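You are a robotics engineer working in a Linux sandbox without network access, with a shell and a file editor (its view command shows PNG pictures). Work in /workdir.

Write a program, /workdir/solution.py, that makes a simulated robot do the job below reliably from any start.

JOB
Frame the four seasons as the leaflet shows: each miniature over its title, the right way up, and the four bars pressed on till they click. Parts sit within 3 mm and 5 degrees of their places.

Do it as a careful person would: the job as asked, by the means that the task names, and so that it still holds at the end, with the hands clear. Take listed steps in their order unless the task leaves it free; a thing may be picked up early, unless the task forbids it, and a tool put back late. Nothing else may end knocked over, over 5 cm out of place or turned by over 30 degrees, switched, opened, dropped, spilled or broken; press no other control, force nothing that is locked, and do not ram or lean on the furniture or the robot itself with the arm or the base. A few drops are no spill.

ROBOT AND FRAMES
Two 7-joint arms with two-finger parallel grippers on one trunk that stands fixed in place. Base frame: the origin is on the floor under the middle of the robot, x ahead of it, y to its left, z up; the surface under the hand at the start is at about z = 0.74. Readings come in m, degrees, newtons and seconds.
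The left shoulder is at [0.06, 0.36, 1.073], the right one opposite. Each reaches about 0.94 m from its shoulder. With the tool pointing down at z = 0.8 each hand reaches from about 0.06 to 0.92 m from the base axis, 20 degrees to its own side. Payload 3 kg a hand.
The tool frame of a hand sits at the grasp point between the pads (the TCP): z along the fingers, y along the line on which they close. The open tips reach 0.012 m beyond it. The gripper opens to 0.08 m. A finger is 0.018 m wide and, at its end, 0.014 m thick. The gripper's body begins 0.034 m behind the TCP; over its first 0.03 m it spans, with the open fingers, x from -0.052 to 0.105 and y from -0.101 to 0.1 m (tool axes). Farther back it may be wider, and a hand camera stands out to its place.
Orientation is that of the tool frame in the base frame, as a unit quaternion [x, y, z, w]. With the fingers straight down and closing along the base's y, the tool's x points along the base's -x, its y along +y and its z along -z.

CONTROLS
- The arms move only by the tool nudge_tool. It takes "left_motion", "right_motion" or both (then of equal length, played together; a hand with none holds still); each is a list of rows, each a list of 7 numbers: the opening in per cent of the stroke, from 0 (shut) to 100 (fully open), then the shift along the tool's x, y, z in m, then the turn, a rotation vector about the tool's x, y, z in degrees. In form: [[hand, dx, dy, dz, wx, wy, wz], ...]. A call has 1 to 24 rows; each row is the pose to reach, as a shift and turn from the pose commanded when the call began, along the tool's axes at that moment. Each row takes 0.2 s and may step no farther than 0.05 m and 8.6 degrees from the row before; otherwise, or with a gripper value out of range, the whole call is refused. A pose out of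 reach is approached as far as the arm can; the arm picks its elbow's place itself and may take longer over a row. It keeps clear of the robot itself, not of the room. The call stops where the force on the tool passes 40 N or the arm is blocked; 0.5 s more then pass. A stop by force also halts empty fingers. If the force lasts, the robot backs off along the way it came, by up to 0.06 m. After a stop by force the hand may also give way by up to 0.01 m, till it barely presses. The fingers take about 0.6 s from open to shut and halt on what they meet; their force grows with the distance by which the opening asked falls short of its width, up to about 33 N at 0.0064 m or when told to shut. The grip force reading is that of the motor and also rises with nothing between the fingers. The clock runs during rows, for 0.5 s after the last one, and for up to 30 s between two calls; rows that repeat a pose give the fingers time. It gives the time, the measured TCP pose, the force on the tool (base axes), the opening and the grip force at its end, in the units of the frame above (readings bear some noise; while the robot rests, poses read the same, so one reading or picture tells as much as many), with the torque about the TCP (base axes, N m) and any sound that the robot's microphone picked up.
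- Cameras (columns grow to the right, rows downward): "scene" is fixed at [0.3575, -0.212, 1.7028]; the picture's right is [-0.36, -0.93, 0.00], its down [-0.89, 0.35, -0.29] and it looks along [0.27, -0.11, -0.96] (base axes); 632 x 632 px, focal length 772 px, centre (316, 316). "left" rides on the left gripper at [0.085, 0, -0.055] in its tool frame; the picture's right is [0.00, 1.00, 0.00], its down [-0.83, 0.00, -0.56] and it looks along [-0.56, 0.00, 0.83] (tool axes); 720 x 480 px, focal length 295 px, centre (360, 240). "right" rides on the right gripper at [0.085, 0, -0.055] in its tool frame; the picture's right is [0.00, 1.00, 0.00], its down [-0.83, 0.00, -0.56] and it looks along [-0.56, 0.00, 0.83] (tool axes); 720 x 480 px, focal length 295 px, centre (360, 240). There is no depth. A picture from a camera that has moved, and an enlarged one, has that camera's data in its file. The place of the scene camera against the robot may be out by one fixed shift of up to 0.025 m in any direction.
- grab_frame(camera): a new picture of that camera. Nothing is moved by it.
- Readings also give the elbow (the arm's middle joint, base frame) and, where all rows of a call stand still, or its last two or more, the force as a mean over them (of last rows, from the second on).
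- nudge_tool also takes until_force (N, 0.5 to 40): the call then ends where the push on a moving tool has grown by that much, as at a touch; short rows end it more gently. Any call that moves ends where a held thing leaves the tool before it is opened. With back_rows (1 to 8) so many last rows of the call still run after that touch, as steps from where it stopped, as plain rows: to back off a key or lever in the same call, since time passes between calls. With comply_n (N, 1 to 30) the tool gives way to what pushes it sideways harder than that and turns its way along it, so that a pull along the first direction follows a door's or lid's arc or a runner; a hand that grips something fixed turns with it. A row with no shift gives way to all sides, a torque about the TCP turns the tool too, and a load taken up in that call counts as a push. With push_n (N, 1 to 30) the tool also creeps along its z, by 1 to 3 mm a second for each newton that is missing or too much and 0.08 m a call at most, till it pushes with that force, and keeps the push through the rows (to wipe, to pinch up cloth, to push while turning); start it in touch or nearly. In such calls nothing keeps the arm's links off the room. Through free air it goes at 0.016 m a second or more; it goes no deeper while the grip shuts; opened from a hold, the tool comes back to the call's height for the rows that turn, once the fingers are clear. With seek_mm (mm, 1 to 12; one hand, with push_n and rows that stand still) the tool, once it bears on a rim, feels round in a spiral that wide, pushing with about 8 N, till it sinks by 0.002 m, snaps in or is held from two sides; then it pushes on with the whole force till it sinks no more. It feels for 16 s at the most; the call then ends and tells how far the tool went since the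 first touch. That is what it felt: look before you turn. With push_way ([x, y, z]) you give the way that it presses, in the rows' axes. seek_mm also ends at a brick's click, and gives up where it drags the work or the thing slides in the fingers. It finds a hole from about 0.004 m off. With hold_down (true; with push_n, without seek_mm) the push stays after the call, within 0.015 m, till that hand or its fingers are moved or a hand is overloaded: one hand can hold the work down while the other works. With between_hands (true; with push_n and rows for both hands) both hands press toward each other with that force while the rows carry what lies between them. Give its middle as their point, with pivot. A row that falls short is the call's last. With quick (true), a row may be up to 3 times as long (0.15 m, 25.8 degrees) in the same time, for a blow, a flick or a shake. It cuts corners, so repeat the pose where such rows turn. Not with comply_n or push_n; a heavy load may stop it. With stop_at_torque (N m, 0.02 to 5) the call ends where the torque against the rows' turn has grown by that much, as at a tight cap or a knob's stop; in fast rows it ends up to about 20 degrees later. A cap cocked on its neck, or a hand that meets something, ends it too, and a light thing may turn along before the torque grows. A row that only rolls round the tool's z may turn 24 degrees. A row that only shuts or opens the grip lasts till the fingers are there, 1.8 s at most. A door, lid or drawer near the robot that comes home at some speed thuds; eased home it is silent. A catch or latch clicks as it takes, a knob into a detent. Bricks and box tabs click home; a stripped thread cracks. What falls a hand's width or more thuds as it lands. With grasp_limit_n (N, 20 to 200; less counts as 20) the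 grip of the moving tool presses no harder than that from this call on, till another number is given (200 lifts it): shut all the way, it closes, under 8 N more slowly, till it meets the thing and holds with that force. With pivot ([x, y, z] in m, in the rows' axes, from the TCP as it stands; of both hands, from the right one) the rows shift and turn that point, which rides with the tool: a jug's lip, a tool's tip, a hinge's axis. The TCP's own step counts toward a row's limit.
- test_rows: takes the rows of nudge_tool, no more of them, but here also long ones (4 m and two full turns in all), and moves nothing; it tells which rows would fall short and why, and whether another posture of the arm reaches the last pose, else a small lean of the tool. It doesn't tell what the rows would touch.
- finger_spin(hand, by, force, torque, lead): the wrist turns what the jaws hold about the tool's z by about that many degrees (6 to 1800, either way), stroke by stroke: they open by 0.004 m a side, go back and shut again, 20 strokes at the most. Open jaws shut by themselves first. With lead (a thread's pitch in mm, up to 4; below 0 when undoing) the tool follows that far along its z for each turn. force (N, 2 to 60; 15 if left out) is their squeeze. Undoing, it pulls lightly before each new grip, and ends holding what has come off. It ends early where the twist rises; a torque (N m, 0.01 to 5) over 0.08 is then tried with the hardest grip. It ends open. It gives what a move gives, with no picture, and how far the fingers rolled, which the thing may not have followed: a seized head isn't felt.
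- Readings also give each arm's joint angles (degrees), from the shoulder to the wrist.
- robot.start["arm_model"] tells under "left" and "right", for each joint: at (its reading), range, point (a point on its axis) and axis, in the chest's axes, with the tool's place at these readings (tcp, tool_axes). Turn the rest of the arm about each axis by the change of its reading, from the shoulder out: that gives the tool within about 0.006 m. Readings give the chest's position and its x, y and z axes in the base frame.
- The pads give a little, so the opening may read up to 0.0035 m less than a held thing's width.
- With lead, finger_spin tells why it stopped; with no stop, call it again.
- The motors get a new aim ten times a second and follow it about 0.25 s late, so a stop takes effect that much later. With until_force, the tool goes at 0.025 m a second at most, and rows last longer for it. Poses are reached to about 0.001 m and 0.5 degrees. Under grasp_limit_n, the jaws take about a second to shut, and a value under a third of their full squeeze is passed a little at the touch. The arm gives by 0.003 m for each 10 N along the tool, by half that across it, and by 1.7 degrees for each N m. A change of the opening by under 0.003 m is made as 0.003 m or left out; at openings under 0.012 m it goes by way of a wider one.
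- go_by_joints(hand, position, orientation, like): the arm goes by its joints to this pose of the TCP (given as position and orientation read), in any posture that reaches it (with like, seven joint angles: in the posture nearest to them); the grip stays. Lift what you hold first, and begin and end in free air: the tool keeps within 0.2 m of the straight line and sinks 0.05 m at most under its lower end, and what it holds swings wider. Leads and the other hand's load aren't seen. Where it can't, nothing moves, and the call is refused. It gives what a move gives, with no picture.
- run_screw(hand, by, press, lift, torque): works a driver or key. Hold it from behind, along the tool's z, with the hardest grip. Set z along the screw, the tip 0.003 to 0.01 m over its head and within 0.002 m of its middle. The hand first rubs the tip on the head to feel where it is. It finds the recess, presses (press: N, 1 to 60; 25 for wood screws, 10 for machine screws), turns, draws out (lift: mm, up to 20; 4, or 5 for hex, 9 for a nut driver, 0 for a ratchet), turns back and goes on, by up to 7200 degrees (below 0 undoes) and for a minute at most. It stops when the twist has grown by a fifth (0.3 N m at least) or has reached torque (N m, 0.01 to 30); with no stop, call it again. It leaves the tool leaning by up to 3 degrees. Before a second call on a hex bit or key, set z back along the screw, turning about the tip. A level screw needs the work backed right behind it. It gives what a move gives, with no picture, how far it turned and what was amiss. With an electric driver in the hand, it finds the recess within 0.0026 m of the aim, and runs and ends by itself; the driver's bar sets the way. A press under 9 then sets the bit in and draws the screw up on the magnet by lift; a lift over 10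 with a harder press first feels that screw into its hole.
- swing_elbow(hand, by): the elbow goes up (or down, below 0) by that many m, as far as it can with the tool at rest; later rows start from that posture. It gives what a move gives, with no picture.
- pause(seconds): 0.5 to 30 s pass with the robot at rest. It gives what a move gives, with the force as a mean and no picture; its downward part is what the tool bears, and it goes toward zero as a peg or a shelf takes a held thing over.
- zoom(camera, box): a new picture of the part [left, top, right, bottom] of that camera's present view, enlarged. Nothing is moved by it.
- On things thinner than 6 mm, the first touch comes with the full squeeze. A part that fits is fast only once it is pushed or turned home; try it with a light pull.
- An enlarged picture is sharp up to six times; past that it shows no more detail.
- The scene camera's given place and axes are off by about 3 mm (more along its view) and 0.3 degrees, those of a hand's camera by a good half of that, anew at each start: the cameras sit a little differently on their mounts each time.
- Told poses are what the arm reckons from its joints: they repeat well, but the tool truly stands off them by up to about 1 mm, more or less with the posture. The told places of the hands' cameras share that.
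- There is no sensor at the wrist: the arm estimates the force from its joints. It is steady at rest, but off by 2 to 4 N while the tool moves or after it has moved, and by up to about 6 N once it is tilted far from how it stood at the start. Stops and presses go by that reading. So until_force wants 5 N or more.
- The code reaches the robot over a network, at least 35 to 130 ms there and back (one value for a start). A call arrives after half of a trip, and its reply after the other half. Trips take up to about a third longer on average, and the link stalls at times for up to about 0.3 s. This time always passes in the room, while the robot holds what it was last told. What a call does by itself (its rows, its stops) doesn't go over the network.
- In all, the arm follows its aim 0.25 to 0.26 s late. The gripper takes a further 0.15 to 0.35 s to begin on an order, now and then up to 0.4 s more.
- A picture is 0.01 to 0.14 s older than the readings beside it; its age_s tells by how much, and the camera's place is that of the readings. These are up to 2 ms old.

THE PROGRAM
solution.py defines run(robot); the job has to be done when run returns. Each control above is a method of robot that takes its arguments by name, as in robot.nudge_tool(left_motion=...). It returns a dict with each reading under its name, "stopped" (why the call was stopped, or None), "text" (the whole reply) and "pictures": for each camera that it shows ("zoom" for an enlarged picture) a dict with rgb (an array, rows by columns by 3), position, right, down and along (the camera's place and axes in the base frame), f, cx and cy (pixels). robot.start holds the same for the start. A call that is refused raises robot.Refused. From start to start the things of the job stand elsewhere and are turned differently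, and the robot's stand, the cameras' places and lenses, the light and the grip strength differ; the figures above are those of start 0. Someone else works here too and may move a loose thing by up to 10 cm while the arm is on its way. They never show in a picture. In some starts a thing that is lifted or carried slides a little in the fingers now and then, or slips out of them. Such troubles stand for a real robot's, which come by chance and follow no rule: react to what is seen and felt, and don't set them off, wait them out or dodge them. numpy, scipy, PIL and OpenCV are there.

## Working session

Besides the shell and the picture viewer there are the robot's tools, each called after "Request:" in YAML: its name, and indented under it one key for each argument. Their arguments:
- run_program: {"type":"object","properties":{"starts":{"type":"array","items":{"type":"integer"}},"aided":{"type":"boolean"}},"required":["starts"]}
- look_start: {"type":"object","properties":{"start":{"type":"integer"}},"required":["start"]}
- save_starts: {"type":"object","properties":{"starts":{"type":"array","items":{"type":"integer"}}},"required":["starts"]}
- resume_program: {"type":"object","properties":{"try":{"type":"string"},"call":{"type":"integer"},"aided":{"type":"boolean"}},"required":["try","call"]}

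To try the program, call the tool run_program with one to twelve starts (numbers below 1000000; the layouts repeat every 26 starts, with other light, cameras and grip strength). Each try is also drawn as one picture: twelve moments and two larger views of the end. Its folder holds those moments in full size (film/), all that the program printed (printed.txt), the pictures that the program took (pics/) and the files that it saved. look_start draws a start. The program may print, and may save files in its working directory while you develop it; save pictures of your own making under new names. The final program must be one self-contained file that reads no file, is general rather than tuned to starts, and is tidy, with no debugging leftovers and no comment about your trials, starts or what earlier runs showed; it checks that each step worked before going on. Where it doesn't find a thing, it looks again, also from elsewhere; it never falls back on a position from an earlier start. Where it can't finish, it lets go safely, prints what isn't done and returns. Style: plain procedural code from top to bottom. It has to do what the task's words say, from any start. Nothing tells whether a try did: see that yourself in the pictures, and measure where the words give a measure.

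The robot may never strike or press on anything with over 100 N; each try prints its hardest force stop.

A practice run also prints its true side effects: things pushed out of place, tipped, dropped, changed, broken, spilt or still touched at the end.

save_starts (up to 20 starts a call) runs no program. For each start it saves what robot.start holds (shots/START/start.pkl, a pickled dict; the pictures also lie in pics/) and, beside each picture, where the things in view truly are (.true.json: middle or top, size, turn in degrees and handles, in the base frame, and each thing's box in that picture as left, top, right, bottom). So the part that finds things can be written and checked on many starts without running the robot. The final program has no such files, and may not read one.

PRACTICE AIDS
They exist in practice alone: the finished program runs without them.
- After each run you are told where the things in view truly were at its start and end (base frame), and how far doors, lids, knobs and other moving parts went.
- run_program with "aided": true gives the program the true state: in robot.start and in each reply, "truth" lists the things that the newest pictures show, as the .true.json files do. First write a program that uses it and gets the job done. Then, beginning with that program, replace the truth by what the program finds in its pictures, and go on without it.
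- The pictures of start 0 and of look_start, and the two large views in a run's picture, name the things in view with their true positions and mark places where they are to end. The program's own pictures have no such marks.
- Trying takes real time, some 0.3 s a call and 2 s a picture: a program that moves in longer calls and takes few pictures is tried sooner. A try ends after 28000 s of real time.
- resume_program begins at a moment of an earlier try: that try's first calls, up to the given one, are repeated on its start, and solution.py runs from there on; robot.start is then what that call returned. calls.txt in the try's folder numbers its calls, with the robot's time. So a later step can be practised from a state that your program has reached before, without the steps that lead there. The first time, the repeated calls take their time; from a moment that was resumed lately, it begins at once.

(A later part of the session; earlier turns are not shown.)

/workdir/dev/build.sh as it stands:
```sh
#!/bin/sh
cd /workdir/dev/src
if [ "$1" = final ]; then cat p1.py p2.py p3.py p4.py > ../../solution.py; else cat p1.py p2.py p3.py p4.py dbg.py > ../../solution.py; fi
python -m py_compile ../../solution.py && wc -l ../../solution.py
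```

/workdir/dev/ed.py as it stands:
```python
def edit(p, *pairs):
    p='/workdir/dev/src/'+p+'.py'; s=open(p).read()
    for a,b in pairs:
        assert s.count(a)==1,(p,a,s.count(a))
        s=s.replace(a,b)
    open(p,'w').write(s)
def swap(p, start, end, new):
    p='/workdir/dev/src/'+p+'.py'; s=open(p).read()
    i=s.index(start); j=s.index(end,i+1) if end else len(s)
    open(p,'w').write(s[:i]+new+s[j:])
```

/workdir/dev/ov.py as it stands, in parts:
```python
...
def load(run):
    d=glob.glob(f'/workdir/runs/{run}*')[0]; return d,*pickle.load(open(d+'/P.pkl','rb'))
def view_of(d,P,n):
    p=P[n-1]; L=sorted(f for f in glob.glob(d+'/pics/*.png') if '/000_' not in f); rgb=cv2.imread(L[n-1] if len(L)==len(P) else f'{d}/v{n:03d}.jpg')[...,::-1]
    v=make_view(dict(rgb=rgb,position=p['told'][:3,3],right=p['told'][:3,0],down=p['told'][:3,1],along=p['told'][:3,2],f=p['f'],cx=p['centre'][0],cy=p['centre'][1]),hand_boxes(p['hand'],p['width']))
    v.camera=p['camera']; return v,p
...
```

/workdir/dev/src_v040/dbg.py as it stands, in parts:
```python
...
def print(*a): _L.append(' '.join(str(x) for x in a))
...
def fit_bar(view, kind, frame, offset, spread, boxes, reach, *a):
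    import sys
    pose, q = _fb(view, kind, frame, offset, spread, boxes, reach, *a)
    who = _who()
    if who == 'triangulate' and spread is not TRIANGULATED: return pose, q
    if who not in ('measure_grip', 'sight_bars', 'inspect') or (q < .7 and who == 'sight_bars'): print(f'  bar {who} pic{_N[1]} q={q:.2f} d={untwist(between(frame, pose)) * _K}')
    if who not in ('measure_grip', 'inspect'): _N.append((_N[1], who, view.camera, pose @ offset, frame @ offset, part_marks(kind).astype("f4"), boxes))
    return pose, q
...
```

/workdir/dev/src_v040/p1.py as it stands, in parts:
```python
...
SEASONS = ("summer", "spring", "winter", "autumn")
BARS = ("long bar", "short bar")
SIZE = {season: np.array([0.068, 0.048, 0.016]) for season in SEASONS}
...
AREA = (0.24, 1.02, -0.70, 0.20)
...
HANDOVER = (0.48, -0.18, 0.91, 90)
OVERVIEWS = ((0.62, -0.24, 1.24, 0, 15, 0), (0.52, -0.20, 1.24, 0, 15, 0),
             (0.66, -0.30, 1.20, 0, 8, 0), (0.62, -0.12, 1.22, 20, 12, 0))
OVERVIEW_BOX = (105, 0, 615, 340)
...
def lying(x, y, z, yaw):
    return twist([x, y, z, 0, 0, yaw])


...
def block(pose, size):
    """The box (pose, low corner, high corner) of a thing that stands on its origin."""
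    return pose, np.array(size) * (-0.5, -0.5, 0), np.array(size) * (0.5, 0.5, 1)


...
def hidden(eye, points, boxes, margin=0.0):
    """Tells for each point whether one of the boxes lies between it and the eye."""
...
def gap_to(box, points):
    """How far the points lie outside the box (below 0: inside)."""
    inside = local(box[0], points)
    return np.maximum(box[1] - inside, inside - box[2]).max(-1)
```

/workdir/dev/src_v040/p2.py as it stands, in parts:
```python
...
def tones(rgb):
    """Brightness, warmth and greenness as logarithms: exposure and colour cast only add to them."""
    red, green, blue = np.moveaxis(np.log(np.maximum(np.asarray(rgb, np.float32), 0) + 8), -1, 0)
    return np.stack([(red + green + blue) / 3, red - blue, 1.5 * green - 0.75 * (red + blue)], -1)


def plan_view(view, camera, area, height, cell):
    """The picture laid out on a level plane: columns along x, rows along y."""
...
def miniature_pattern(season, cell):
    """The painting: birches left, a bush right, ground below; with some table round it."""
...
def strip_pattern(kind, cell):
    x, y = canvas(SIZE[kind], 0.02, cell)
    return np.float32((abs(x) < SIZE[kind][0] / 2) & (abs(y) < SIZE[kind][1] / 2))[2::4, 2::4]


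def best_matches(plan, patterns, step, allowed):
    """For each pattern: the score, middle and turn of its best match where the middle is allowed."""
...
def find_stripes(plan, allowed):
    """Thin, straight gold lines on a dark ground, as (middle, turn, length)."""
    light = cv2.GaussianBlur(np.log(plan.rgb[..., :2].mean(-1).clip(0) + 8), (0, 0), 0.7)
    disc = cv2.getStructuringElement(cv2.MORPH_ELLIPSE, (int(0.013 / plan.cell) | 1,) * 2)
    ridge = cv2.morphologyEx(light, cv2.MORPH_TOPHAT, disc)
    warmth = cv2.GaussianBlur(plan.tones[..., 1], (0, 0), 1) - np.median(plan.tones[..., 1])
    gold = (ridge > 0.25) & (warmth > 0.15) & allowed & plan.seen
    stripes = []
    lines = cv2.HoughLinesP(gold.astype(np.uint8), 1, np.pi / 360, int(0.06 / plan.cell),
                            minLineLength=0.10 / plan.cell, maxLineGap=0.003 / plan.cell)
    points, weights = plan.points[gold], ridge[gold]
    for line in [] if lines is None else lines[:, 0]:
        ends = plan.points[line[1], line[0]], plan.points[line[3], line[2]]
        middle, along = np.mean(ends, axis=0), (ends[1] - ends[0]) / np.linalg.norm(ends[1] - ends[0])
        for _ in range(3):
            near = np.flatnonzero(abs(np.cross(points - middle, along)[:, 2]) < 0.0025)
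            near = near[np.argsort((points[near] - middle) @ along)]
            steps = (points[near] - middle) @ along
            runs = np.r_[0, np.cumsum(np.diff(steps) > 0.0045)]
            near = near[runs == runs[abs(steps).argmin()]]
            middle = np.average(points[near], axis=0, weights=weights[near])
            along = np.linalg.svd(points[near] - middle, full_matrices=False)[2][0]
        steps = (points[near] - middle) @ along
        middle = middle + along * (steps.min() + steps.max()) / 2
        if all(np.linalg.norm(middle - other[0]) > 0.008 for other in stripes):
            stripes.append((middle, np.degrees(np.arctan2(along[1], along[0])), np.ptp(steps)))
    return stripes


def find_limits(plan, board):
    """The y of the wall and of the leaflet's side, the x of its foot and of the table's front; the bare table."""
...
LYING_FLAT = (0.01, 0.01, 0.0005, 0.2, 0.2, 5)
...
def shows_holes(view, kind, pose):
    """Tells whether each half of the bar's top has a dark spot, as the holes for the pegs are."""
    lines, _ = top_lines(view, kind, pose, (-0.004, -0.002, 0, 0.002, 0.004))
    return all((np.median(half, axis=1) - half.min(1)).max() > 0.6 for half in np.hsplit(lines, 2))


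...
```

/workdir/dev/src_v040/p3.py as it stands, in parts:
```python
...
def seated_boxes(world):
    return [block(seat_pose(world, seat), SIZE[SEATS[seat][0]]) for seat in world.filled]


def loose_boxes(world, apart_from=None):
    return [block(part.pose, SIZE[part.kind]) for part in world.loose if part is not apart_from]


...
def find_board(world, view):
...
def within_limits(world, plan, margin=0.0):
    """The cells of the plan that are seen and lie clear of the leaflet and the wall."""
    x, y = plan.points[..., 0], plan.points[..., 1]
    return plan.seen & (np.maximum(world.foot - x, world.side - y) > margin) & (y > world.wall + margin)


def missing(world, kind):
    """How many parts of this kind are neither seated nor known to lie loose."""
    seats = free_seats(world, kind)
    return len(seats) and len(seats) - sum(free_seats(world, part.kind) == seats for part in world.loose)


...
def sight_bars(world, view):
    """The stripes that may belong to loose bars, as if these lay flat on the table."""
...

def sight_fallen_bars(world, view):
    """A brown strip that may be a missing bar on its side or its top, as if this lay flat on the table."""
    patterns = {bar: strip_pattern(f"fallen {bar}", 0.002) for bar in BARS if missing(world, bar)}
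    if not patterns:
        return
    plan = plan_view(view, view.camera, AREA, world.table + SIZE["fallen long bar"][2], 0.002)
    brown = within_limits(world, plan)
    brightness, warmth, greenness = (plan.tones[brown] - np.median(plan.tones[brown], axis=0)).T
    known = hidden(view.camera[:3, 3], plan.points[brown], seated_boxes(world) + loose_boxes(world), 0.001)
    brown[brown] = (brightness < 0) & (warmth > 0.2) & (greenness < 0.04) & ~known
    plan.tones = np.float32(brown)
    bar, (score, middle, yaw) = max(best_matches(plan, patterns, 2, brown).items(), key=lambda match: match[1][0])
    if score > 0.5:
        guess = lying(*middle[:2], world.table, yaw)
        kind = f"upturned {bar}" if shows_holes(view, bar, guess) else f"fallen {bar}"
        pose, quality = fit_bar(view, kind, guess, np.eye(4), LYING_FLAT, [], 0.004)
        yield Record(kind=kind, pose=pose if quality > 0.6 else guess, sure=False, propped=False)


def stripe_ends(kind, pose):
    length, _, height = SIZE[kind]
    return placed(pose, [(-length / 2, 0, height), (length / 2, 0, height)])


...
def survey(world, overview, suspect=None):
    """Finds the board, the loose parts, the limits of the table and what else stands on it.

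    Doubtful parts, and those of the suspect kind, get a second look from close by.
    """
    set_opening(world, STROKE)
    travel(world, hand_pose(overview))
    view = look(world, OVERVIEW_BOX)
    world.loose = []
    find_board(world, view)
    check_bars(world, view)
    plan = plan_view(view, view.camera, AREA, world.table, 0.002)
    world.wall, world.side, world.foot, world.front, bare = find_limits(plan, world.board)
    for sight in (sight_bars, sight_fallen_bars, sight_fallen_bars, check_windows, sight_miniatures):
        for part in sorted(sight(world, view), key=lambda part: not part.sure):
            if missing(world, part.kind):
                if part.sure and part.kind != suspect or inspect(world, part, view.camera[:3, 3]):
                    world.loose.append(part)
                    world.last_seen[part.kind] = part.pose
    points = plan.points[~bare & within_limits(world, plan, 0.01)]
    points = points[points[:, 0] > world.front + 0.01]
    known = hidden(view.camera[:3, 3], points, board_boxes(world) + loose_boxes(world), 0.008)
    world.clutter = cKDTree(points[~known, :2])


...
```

```bash
cd /workdir; echo 40; grep -E "^survey|^inspect|Looking|fit sight" runs/040_start40/log.txt | head -12 | sed 's/lon(.*sho([^)]*)//' | cut -c1-200; echo 45; grep -E "^survey|^inspect|Looking|^next_move|bar (sight|meas|tri)" runs/040_start45/log.txt | grep -B3 -A16 -m1 "upturned" | sed 's/board (.*clutter//' | cut -c1-190; echo 51; grep -E "^inspect|Looking|^next_move|^pick|left w|t=.*(left|heard: [^s])" runs/040_start51/log.txt | grep -A32 -m1 "held thing left" | cut -c1-170
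```

```text
40
  fit sight_miniatures pic1 q=0.73 d=[-0.4  -1.3   0.06 -0.03  0.04 -0.21]
survey [6.1s] board (0.621,-0.227,0.7400,-173) wall -0.530 side -0.396 foot 0.933 front 0.344 clutter 1768  sum(0.903,-0.446,0.7400,66) spr(0.798,-0.369,0.7400,-105) win(0.795,-0.470,0.7400,11) aut(0.
  fit sight_miniatures pic8 q=0.67 d=[-1.63  0.91  0.06 -0.02  0.03 -0.07]
survey [6.6s] board (0.620,-0.228,0.7402,-173) wall -0.534 side -0.400 foot 0.935 front 0.342 clutter 2264  spr(0.798,-0.372,0.7402,-105) win(0.794,-0.474,0.7402,11) aut(0.669,-0.466,0.7402,64)
Looking again: no summer is in sight.
  fit sight_miniatures pic9 q=0.65 d=[-1.45 -1.3   0.09 -0.03  0.04 -0.2 ]
survey [6.0s] board (0.619,-0.228,0.7402,-173) wall -0.534 side -0.400 foot 0.935 front 0.342 clutter 2268  spr(0.798,-0.372,0.7402,-105) win(0.794,-0.474,0.7402,11) aut(0.669,-0.466,0.7402,64)
Looking again: no summer is in sight.
inspect [2.0s] fallen long bar found False sure False propped False (0.867,-0.241,0.7402,98) tilt 0.0 pic11
inspect [1.5s] fallen long bar found False sure False propped False (0.867,-0.241,0.7402,98) tilt 0.0 pic12
  fit sight_miniatures pic12 q=0.38 d=[ 1.77 -1.63  0.   -0.01 -0.01  1.27]
survey [11.2s] board (0.620,-0.228,0.7402,-173) wall -0.534 side -0.534 foot 0.899 front 0.336 clutter 3013  spr(0.799,-0.372,0.7402,-105) aut(0.669,-0.466,0.7402,64)
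45
  bar sight_fallen_bars pic1 q=0.49 d=[-0.8   0.19 -0.02  0.    0.    1.22]
  bar triangulate pic2 q=0.38 d=[-1.66  0.31 -0.16 -0.04  0.   -0.1 ]
inspect [1.6s] upturned short bar found False sure False propped False (0.562,-0.054,0.7400,14) tilt 0.0 pic2
  bar sight_fallen_bars pic2 q=0.49 d=[-0.8   0.19 -0.02  0.    0.    1.22]
  bar triangulate pic3 q=0.39 d=[ 0.56  0.16 -0.29 -0.03  0.07 -0.  ]
inspect [1.4s] upturned short bar found False sure False propped False (0.562,-0.054,0.7400,14) tilt 0.0 pic3
survey [11.0s]  3450 lon(0.757,-0.166,0.7400,-93) lon(0.807,-0.217,0.7400,91) sho(0.679,0.034,0.7400,-8) sum(0.785,-0.380,0.7400,95) spr(0.707,-0.395,0.7400,-168) win(0.608,-0.408,0.7400,73)
survey [6.4s]  2137 lon(0.758,-0.165,0.7395,86) lon(0.808,-0.216,0.7395,-89) sho(0.680,0.036,0.7395,-8) sho(0.560,-0.046,0.7395,9) sum(0.786,-0.381,0.7395,95) spr(0.708,-0.395,0.7395,-168) w
next_move [0.8s] seat 0 summer [-90.   0.   0.] place (0.697,-0.074,0.7395,95)
survey [6.4s]  2198 lon(0.758,-0.164,0.7395,86) lon(0.809,-0.216,0.7395,-89) sho(0.680,0.036,0.7395,-8) sho(0.560,-0.045,0.7395,9) sum(0.698,-0.074,0.7395,95) spr(0.708,-0.395,0.7395,-168) w
next_move [0.0s] seat 0 summer [0. 0. 0.] place None
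  bar sight_fallen_bars pic22 q=0.65 d=[-0.54  0.22  0.01  0.   -0.   -0.32]
  bar triangulate pic23 q=0.47 d=[ 1.65  0.13 -0.08 -0.01  0.06  0.14]
inspect [1.4s] upturned short bar found False sure False propped False (0.562,-0.053,0.7395,16) tilt 0.0 pic23
  bar sight_fallen_bars pic23 q=0.65 d=[-0.54  0.22  0.01  0.   -0.   -0.32]
  bar triangulate pic24 q=0.58 d=[-0.15  0.14  0.1  -0.03 -0.05 -0.07]
inspect [1.3s] upturned short bar found True sure False propped False (0.563,-0.051,0.7395,15) tilt 0.0 pic24
survey [9.3s]  2193 lon(0.758,-0.165,0.7395,86) lon(0.808,-0.216,0.7395,90) sho(0.679,0.036,0.7395,-8) upt(0.563,-0.051,0.7395,15) spr(0.707,-0.396,0.7395,-168) win(0.607,-0.409,0.7395,74) a
next_move [0.0s] seat 1 upturned short bar [0. 0. 0.] place None
51
  t=391.1 row 4 (right hand): the held thing left the tool; the commanded  [] F=[0.6, -0.9, 1.1] w=0.069
pick [1.1s] autumn w=0.069 stance [  0.38  -0.42   0.77 178.7   -8.04  -0.12] grip [-0.8  -0.19  0.46  0.19  0.13  4.87]
next_move [0.0s] seat 3 autumn [180.   0.   0.] place None
pick [0.5s] autumn w=0.0471 stance [  0.52  -0.4    0.77 -96.84  -0.14  -0.01] grip [ 0.48 -0.07  0.08 -0.03  0.4  -0.02]
next_move [0.0s] seat 5 long bar [180.   0.   0.] place None
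pick [0.3s] long bar w=0.0173 stance [ 0.75 -0.23  0.78 87.97  0.26 -0.08] grip [ 0.09 -0.16  0.27 -0.19 -0.19 -0.23]
next_move [0.7s] seat 4 long bar [180.   0. -21.] place (0.749,-0.340,0.7407,-90)
pick [0.6s] long bar w=0.0173 stance [  0.8   -0.2    0.78  89.79  -0.03 -20.68] grip [ 0.44 -0.23 -0.27 -0.02 -0.4  -0.17]
next_move [0.0s] seat 4 long bar [180.   0.   0.] place None
pick [0.3s] long bar w=0.0173 stance [ 0.75 -0.38  0.78 89.66 -0.22 -0.05] grip [-0.31 -0.18  0.26 -0.21  0.1  -0.32]
next_move [0.0s] seat 7 short bar [0. 0. 0.] place None
pick [0.3s] short bar w=0.0172 stance [ 0.61 -0.03  0.78 -0.82 -0.    0.02] grip [-0.2  -0.11  0.26  0.03  0.   -0.25]
  t=667.9 row 5 (right hand): the held thing left the tool; the commanded  [] F=[-0.1, -0.4, 0.3] w=0.0
Looking again: a move was stopped: stopped in row 5 (right hand): the held thing left the tool; the commanded pose is now the measured one.
inspect [2.0s] short bar found True sure True propped False (0.674,0.015,0.7407,-4) tilt 0.0 pic84
inspect [1.5s] upturned short bar found False sure False propped False (0.731,0.165,0.7407,96) tilt 0.0 pic85
inspect [1.4s] upturned short bar found False sure False propped False (0.731,0.165,0.7407,96) tilt 0.0 pic86
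next_move [0.0s] seat 7 short bar [0. 0. 0.] place None
pick TROUBLE the fingers met something at the short bar
Looking again: the fingers met something at the short bar.
inspect [1.8s] short bar found True sure True propped False (0.674,0.015,0.7407,-4) tilt 0.0 pic89
inspect [1.5s] fallen short bar found True sure False propped False (0.608,-0.009,0.7407,-2) tilt 0.0 pic90
next_move [0.0s] seat 7 fallen short bar [0. 0. 0.] place None
pick [0.2s] fallen short bar w=0.0231 stance [ 0.58 -0.01  0.78 -1.91  0.28  0.27] grip [-0.05 -0.13  0.12 -0.04 -0.26  0.07]
  left w=0.05 off=[ 0.5  -0.65 -0.25 -0.03 -0.07  0.12] F=[2.9, -0.4, 0.5] q=[ 34  26  -7 131 116  82  22]
  left w=0.05 off=[ 0.81 -1.04 -0.35 -0.03 -0.07  0.12] F=[2.2, 0.3, -0.1] q=[ 37  29  -3 125 121  77  23]
  left w=0.0281 off=[ 0.81 -1.14 -0.35 -0.03 -0.07  0.12] F=[2.2, 0.3, -0.1] q=[ 37  29  -3 125 121  77  23]
  left w=0.0236 off=[ 0.61 -0.44  0.06  0.2  -0.07  0.12] F=[0.3, 0.4, 0.5] q=[ 37  29  -3 125 122  76  23]
  left w=0.0236 off=[ 0.61 -0.54  0.05  0.03 -0.13  0.06] F=[1.3, 0.2, 0.9] q=[ 37  29  -3 125 121  76  23]
  left w=0.0236 off=[-0.44 -0.51  0.16  0.1  -0.04 -0.14] F=[2.3, -0.6, -0.2] q=[ 45  29 -11 125 124  80 -65]
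  left w=0.0236 off=[ 0.31 -0.84  0.45  0.14 -0.13  0.18] F=[4.1, -0.7, -0.3] q=[ 36  29  -2 125 121  76  23]
  left w=0.05 off=[ 0.  0.  0. -0. -0.  0.] F=[1.5, -1.9, -1.3] q=[ 34  29   0 125 121  76  60]
  left w=0.05 off=[ 0.66 -0.02 -0.   -0.   -0.    0.  ] F=[2.2, -1.6, -0.1] q=[ 29  26  -2 131 115  80  59]
```

```bash
cd /workdir; python - <<'E'
import cv2, numpy as np
def im(f,n,box,z): 
    i=cv2.imread(f'runs/{f}/v{n:03d}.jpg')[box[1]:box[3],box[0]:box[2]]; return cv2.resize(i,(450,300),interpolation=cv2.INTER_CUBIC)
A=[im('040_start40',8,(0,0,720,480),1),im('040_start45',22,(0,0,720,480),1),im('040_start45',24,(0,0,720,480),1)]
B=[im('040_start51',83,(0,0,720,480),1),im('040_start51',84,(0,0,720,480),1),im('040_start51',87,(0,0,720,480),1)]
cv2.imwrite('dev/a.png',np.vstack([np.hstack(A),np.hstack(B)]))
E
```

```text
(no output)
```

View /workdir/dev/a.png

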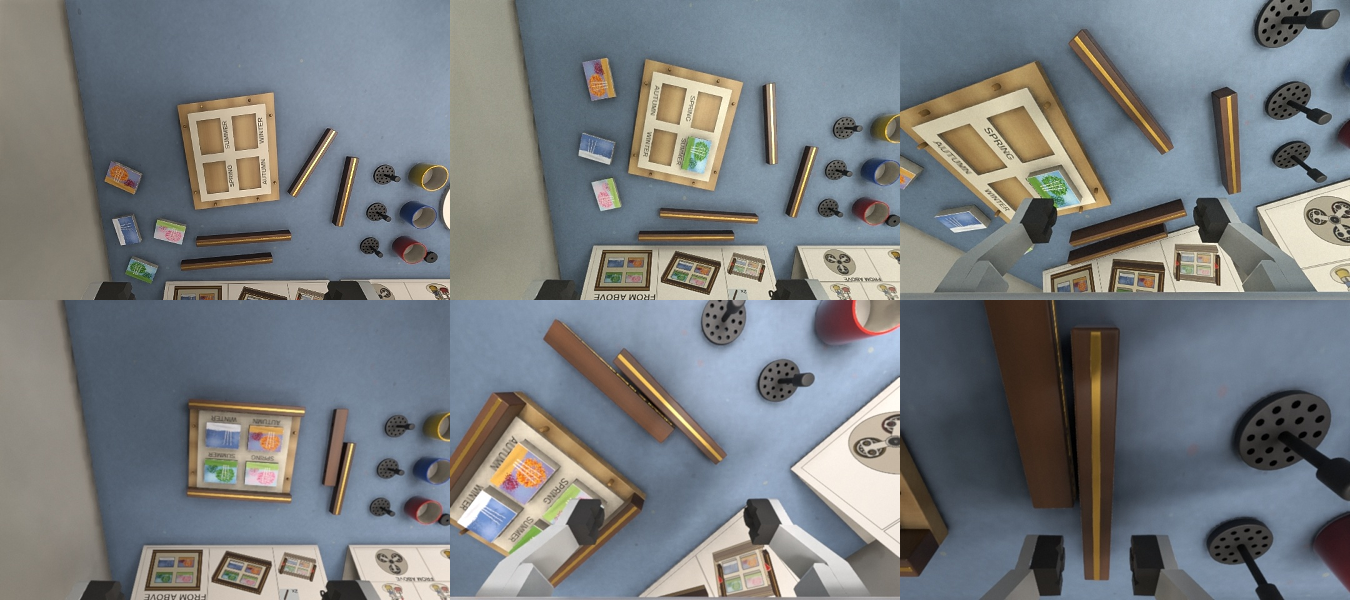

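```bash
cd /workdir/dev; cat > t4.py <<'E'
exec(open('/workdir/dev/ov.py').read().split("if __name__")[0])
import os
def world_at(d,P,n):
    v,p=view_of(d,P,n)
    w=Record(table=p['table'],board=p['board'],filled=p['filled'],loose=[],faces={},last_seen={})
    find_board(w,v); plan=plan_view(v,v.camera,AREA,w.table,.002)
    w.wall,w.side,w.foot,w.front,bare=find_limits(plan,w.board); return w,v
if __name__=='__main__':
    d,P,F=load('040_start40')
    for n in (1,8,9,10):
        w,v=world_at(d,P,n)
        plan=plan_view(v,v.camera,AREA,w.table+.016,.0025)
        print(n,[(k[:3],round(s,2),m[:2].round(3).tolist()) for k,(s,m,y) in best_matches(plan,{k:miniature_pattern(k,.0025) for k in SEASONS},8,within_limits(w,plan)).items()])
    d,P,F=load('040_start45'); w,v=world_at(d,P,22)
    plan=plan_view(v,v.camera,AREA,w.table+.024,.001)
    print([(m[:2].round(3).tolist(),round(y),round(l,3)) for m,y,l in find_stripes(plan,within_limits(w,plan,.008))])
    light=cv2.GaussianBlur(np.log(plan.rgb[...,:2].mean(-1).clip(0)+8),(0,0),.7)
    ridge=cv2.morphologyEx(light,cv2.MORPH_TOPHAT,cv2.getStructuringElement(cv2.MORPH_ELLIPSE,(13,13)))
    warmth=cv2.GaussianBlur(plan.tones[...,1],(0,0),1)-np.median(plan.tones[...,1])
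    s=np.s_[610:700,220:420]
    cv2.imwrite('a.png',cv2.resize(np.hstack([plan.rgb[s][...,::-1],np.dstack([(warmth[s]>.15)*100,((ridge[s]>.25)&(warmth[s]>.15))*255,(ridge[s]>.25)*160])]).clip(0,255).astype('u1'),None,fx=3,fy=3,interpolation=0))
    d,P,F=load('040_start51'); w,v=world_at(d,P,83)
    plan=plan_view(v,v.camera,AREA,w.table+.018,.002); t=plan.tones-np.median(plan.tones[within_limits(w,plan)],axis=0)
    print(t[int((.7-.009)/.002),[int((x-.24)/.002) for x in(.55,.58,.61,.64,.67)]])
E
python t4.py
```

```text
Traceback (most recent call last):
  File "/workdir/dev/t4.py", line 11, in <module>
    w,v=world_at(d,P,n)
        ~~~~~~~~^^^^^^^
  File "/workdir/dev/t4.py", line 6, in world_at
    find_board(w,v); plan=plan_view(v,v.camera,AREA,w.table,.002)
    ~~~~~~~~~~^^^^^
  File "<string>", line 1009, in find_board
  File "<string>", line 998, in fit_board
AttributeError: 'types.SimpleNamespace' object has no attribute 'held'
```

View /workdir/dev/a.png

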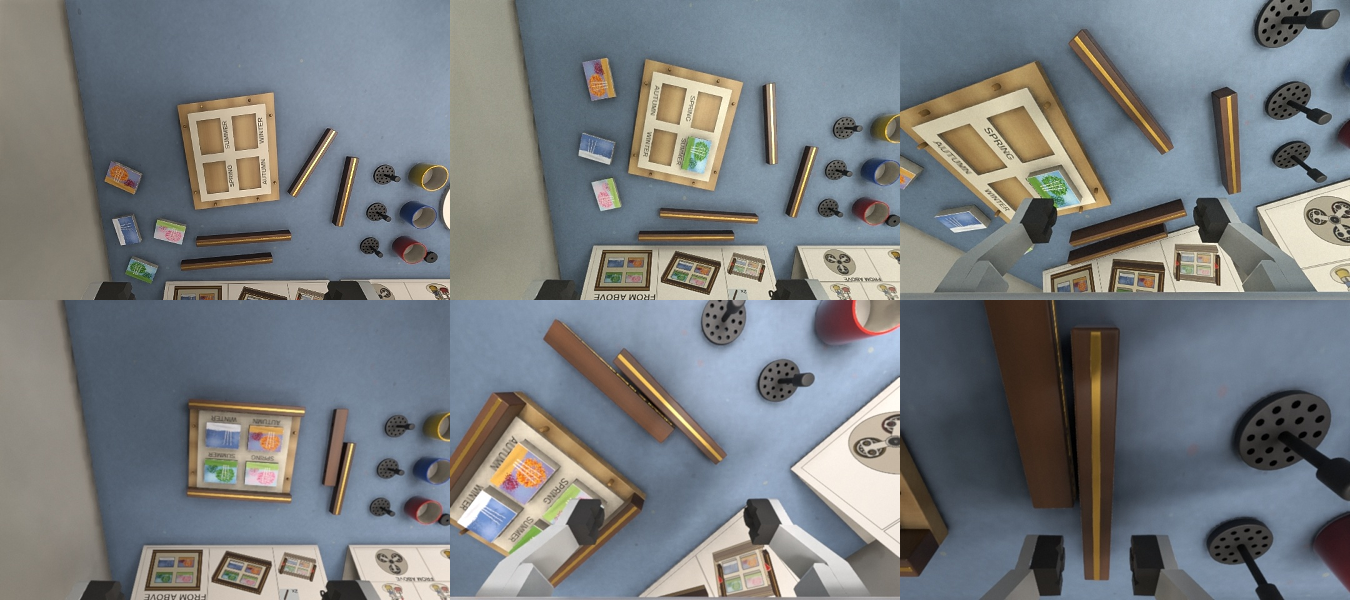

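```bash
cd /workdir/dev; sed -i 's/loose=\[\],faces/held=None,loose=[],faces/' t4.py; python t4.py
```

```text
1 [('sum', 0.87, [0.903, -0.445]), ('spr', 0.9, [0.8, -0.369]), ('win', 0.83, [0.794, -0.469]), ('aut', 0.92, [0.669, -0.462])]
8 [('sum', 0.69, [0.903, -0.45]), ('spr', 0.92, [0.799, -0.371]), ('win', 0.84, [0.795, -0.474]), ('aut', 0.91, [0.671, -0.465])]
9 [('sum', 0.7, [0.903, -0.45]), ('spr', 0.92, [0.799, -0.371]), ('win', 0.83, [0.795, -0.474]), ('aut', 0.91, [0.668, -0.464])]
10 [('sum', 0.61, [0.671, -0.465]), ('spr', 0.92, [0.799, -0.371]), ('win', 0.59, [0.831, -0.377]), ('aut', 0.92, [0.671, -0.465])]
[([0.758, -0.165], 86, np.float64(0.222)), ([0.808, -0.216], 90, np.float64(0.22)), ([0.68, 0.036], -8, np.float64(0.155))]
[[-0.    0.55 -0.06]
 [ 0.02  0.58 -0.06]
 [ 0.02  0.61 -0.06]
 [ 0.    0.65 -0.06]
 [-0.05  0.67 -0.07]]
```

View /workdir/dev/a.png

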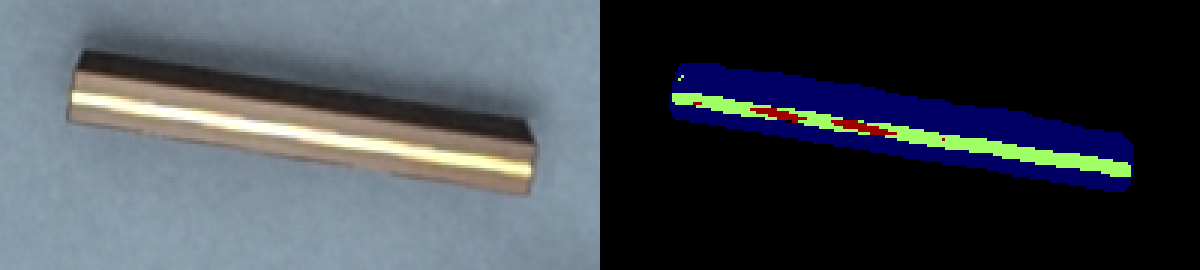

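```bash
cd /workdir/dev; python - <<'E'
exec(open('ed.py').read())
edit('p1',('''OVERVIEWS = ((0.62, -0.24, 1.24, 0, 15, 0), (0.52, -0.20, 1.24, 0, 15, 0),
             (0.66, -0.30, 1.20, 0, 8, 0), (0.62, -0.12, 1.22, 20, 12, 0))''','''OVERVIEWS = ((0.62, -0.24, 1.24, 0, 15, 0), (0.66, -0.30, 1.20, 0, 8, 0),
             (0.62, -0.12, 1.22, 20, 12, 0), (0.52, -0.20, 1.24, 0, 15, 0))'''))
edit('p2',('''    """Thin, straight gold lines on a dark ground, as (middle, turn, length)."""''','''    """Thin, straight lines on a dark ground, gold or glaring white, as (middle, turn, length)."""'''),
('''    gold = (ridge > 0.25) & (warmth > 0.15) & allowed & plan.seen
''','''    gold = (ridge > 0.25) & ((warmth > 0.15) | (light > np.median(light) + 0.3)) & allowed
'''))
swap('p3','def sight_fallen_bars','def stripe_ends','''def sight_fallen_bars(world, view):
    """Brown strips that may be missing bars on their sides or tops, as if these lay flat on the table."""
    patterns = {bar: strip_pattern(f"fallen {bar}", 0.002) for bar in BARS if missing(world, bar)}
    if not patterns:
        return
    plan = plan_view(view, view.camera, AREA, world.table + SIZE["fallen long bar"][2], 0.002)
    brown = within_limits(world, plan)
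    brightness, warmth, greenness = (plan.tones[brown] - np.median(plan.tones[brown], axis=0)).T
    known = hidden(view.camera[:3, 3], plan.points[brown], seated_boxes(world) + loose_boxes(world), 0.001)
    brown[brown] = (brightness < 0.2) & (warmth > 0.2) & (greenness < 0.04) & ~known
    for _ in range(3):
        plan.tones = np.float32(brown)
        bar, (score, middle, yaw) = max(best_matches(plan, patterns, 2, brown).items(), key=lambda match: match[1][0])
        if score < 0.5:
            return
        guess = lying(*middle[:2], world.table, yaw)
        kind = f"upturned {bar}" if shows_holes(view, bar, guess) else f"fallen {bar}"
        pose, quality = fit_bar(view, kind, guess, np.eye(4), LYING_FLAT, [], 0.004)
        brown &= gap_to(block(guess, SIZE[kind]), plan.points) > 0.008
        yield Record(kind=kind, pose=pose if quality > 0.6 else guess, sure=False, propped=False)


''')
edit('p3',('(sight_bars, sight_fallen_bars, sight_fallen_bars, check_windows','(sight_bars, sight_fallen_bars, check_windows'))
E
cat > t5.py <<'E'
import sys
exec(open('/workdir/dev/t4.py').read().split("if __name__")[0])
def overviews(d,P):
    return [k+1 for k,p in enumerate(P) if p['hand'][2,3]>1.15 and p['hand'][2,3]<1.26 and abs(p['f']/P[0]['f']-1)<.01 and min(np.linalg.norm(p['hand'][:3,3]-o[:3]) for o in OVERVIEWS)<.01]
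part=int(sys.argv[1]); bad=tot=extra=0
_bm=best_matches; S=[]
def best_matches(*a):
    r=_bm(*a)
    if a[2]==2: S.append(round(max(v[0] for v in r.values()),2))
    return r
for d in sorted(glob.glob('/workdir/runs/03[2358]_*')+glob.glob('/workdir/runs/040_*'))[part::2]:
    if not os.path.exists(d+'/P.pkl'): continue
    P,F=pickle.load(open(d+'/P.pkl','rb')); out=[]
    for n in overviews(d,P):
        try: w,v=world_at(d,P,n)
        except Trouble: out.append(f'{n}:noboard'); continue
        tot+=1
        for p in sorted(sight_bars(w,v),key=lambda p:not p.sure):
            if missing(w,p.kind):
                w.loose.append(p)
                if not p.sure: out.append(f'{n}:unsure')
        S.clear(); C=list(sight_fallen_bars(w,v))
        if S: out.append(f'{n}:'+','.join(f'{p.kind[:3]}({p.pose[0,3]:.2f},{p.pose[1,3]:.2f})' for p in C)+str(S))
    if out: print(os.path.basename(d),' '.join(out)[:520])
print(tot)
E
(OMP_NUM_THREADS=1 python t5.py 0 > /tmp/o1 2>&1 &  OMP_NUM_THREADS=1 python t5.py 1 > /tmp/o2 2>&1; wait); cat /tmp/o1 /tmp/o2
```

```text
Traceback (most recent call last):
  File "/workdir/dev/t5.py", line 2, in <module>
    exec(open('/workdir/dev/t4.py').read().split("if __name__")[0])
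    ~~~~^^^^^^^^^^^^^^^^^^^^^^^^^^^^^^^^^^^^^^^^^^^^^^^^^^^^^^^^^^^
  File "<string>", line 1
    exec(open('/workdir/dev/ov.py').read().split("
                                                 ^
SyntaxError: unterminated string literal (detected at line 1)
Traceback (most recent call last):
  File "/workdir/dev/t5.py", line 2, in <module>
    exec(open('/workdir/dev/t4.py').read().split("if __name__")[0])
    ~~~~^^^^^^^^^^^^^^^^^^^^^^^^^^^^^^^^^^^^^^^^^^^^^^^^^^^^^^^^^^^
  File "<string>", line 1
    exec(open('/workdir/dev/ov.py').read().split("
                                                 ^
SyntaxError: unterminated string literal (detected at line 1)
```

```bash
cd /workdir/dev; sed -i '2s/.*/exec(open("\/workdir\/dev\/t4.py").read().split("\\nif __name__")[0])/' t5.py; (OMP_NUM_THREADS=1 python t5.py 0 > /tmp/o1 2>&1 &  OMP_NUM_THREADS=1 python t5.py 1 > /tmp/o2 2>&1; wait); cat /tmp/o1 /tmp/o2
```

```text
Still running in the background as job /tmp/bash_jobs.1000/72dc44d64db4 (pid 9202).
```

```bash
cat /tmp/o1 /tmp/o2 | cut -c1-420
```

```text
032_start18 1:fal(0.77,-0.22),fal(0.62,0.20),fal(0.71,0.20)[0.91, 0.62, 0.6] 6:fal(0.80,-0.31),fal(0.62,0.20),fal(0.71,0.20)[0.95, 0.6, 0.6]
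035_start5 1:fal(0.51,-0.23),fal(0.56,-0.24),fal(0.62,0.19)[0.83, 0.9, 0.55] 11:fal(0.56,-0.24),upt(0.78,0.19),fal(0.62,0.19)[0.9, 0.52, 0.5] 21:fal(0.56,-0.24),fal(0.70,0.19),upt(0.61,-0.27)[0.91, 0.56, 0.53] 23:fal(0.54,-0.22),upt(0.61,-0.23),fal(0.62,0.19)[0.95, 0.57, 0.54] 25:fal(0.53,-0.21),fal(0.62,0.19),upt(0.61,-0.23)[0.94, 0.56, 0.52] 30:fal(0.52,-0.22),upt(0.60,-0.26),fal(0.62,0.19)[0.95, 0.55, 0.53]
038_start29 101:unsure 104:unsure
038_start35 57:fal(0.84,-0.21),upt(0.67,0.19),fal(0.76,0.20)[0.76, 0.58, 0.54] 63:fal(0.75,-0.41),upt(0.67,0.20),fal(0.76,0.19)[0.82, 0.61, 0.57] 67:upt(0.77,-0.43),fal(0.89,-0.22),upt(0.83,0.20)[0.87, 0.52, 0.52] 70:upt(0.77,-0.43)[0.79, 0.48] 73:upt(0.77,-0.43),upt(0.67,0.19),fal(0.88,-0.21)[0.79, 0.57, 0.54] 76:upt(0.77,-0.43),upt(0.88,-0.22)[0.92, 0.52, 0.47] 79:upt(0.77,-0.43),upt(0.89,-0.22)[0.92, 0.53, 0.47] 8
038_start39 106:fal(0.80,-0.21),upt(0.93,-0.37),upt(0.67,0.20)[0.93, 0.67, 0.54] 115:fal(0.85,-0.21),upt(0.93,-0.37)[0.95, 0.61, 0.46] 120:fal(0.84,-0.34),fal(0.93,-0.37),upt(0.67,0.20)[0.96, 0.67, 0.56]
040_start51 83:fal(0.61,-0.01),fal(0.55,-0.21)[0.81, 0.5, 0.48] 88:fal(0.61,-0.01),fal(0.72,-0.53),upt(0.73,0.17)[0.83, 0.52, 0.51] 95:fal(0.42,-0.18),fal(0.71,-0.53),upt(0.73,0.17)[0.95, 0.51, 0.51]
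208
033_start5 1:fal(0.51,-0.23),fal(0.56,-0.24),fal(0.62,0.19)[0.83, 0.9, 0.54] 6:fal(0.52,-0.40),fal(0.56,-0.24),fal(0.62,0.19)[0.93, 0.91, 0.53]
038_start28 73:unsure
038_start30 90:unsure
040_start40 10:fal(0.87,-0.24),fal(0.80,-0.20),upt(0.26,-0.10)[0.8, 0.53, 0.52] 13:fal(0.87,-0.24),upt(0.67,0.20),fal(0.80,-0.20)[0.82, 0.59, 0.53] 49:fal(0.87,-0.24),upt(0.67,0.20),fal(0.80,-0.20)[0.81, 0.56, 0.52] 99:fal(0.49,-0.25),fal(0.60,-0.16)[0.9, 0.62, 0.46] 108:fal(0.49,-0.25),fal(0.60,-0.16),fal(0.54,-0.24)[0.96, 0.59, 0.53] 110:fal(0.47,-0.23),upt(0.60,-0.16),fal(0.54,-0.24)[0.96, 0.55, 0.54] 115:fal(0.45
175
```

```bash
cd /workdir/dev; python - <<'E'
exec(open('ed.py').read())
edit('p3',('        if score < 0.5:\n            return\n','        if score < 0.6:\n            return\n'))
E
./build.sh; cp -r src src_v041
```

```text
1857 ../../solution.py
```

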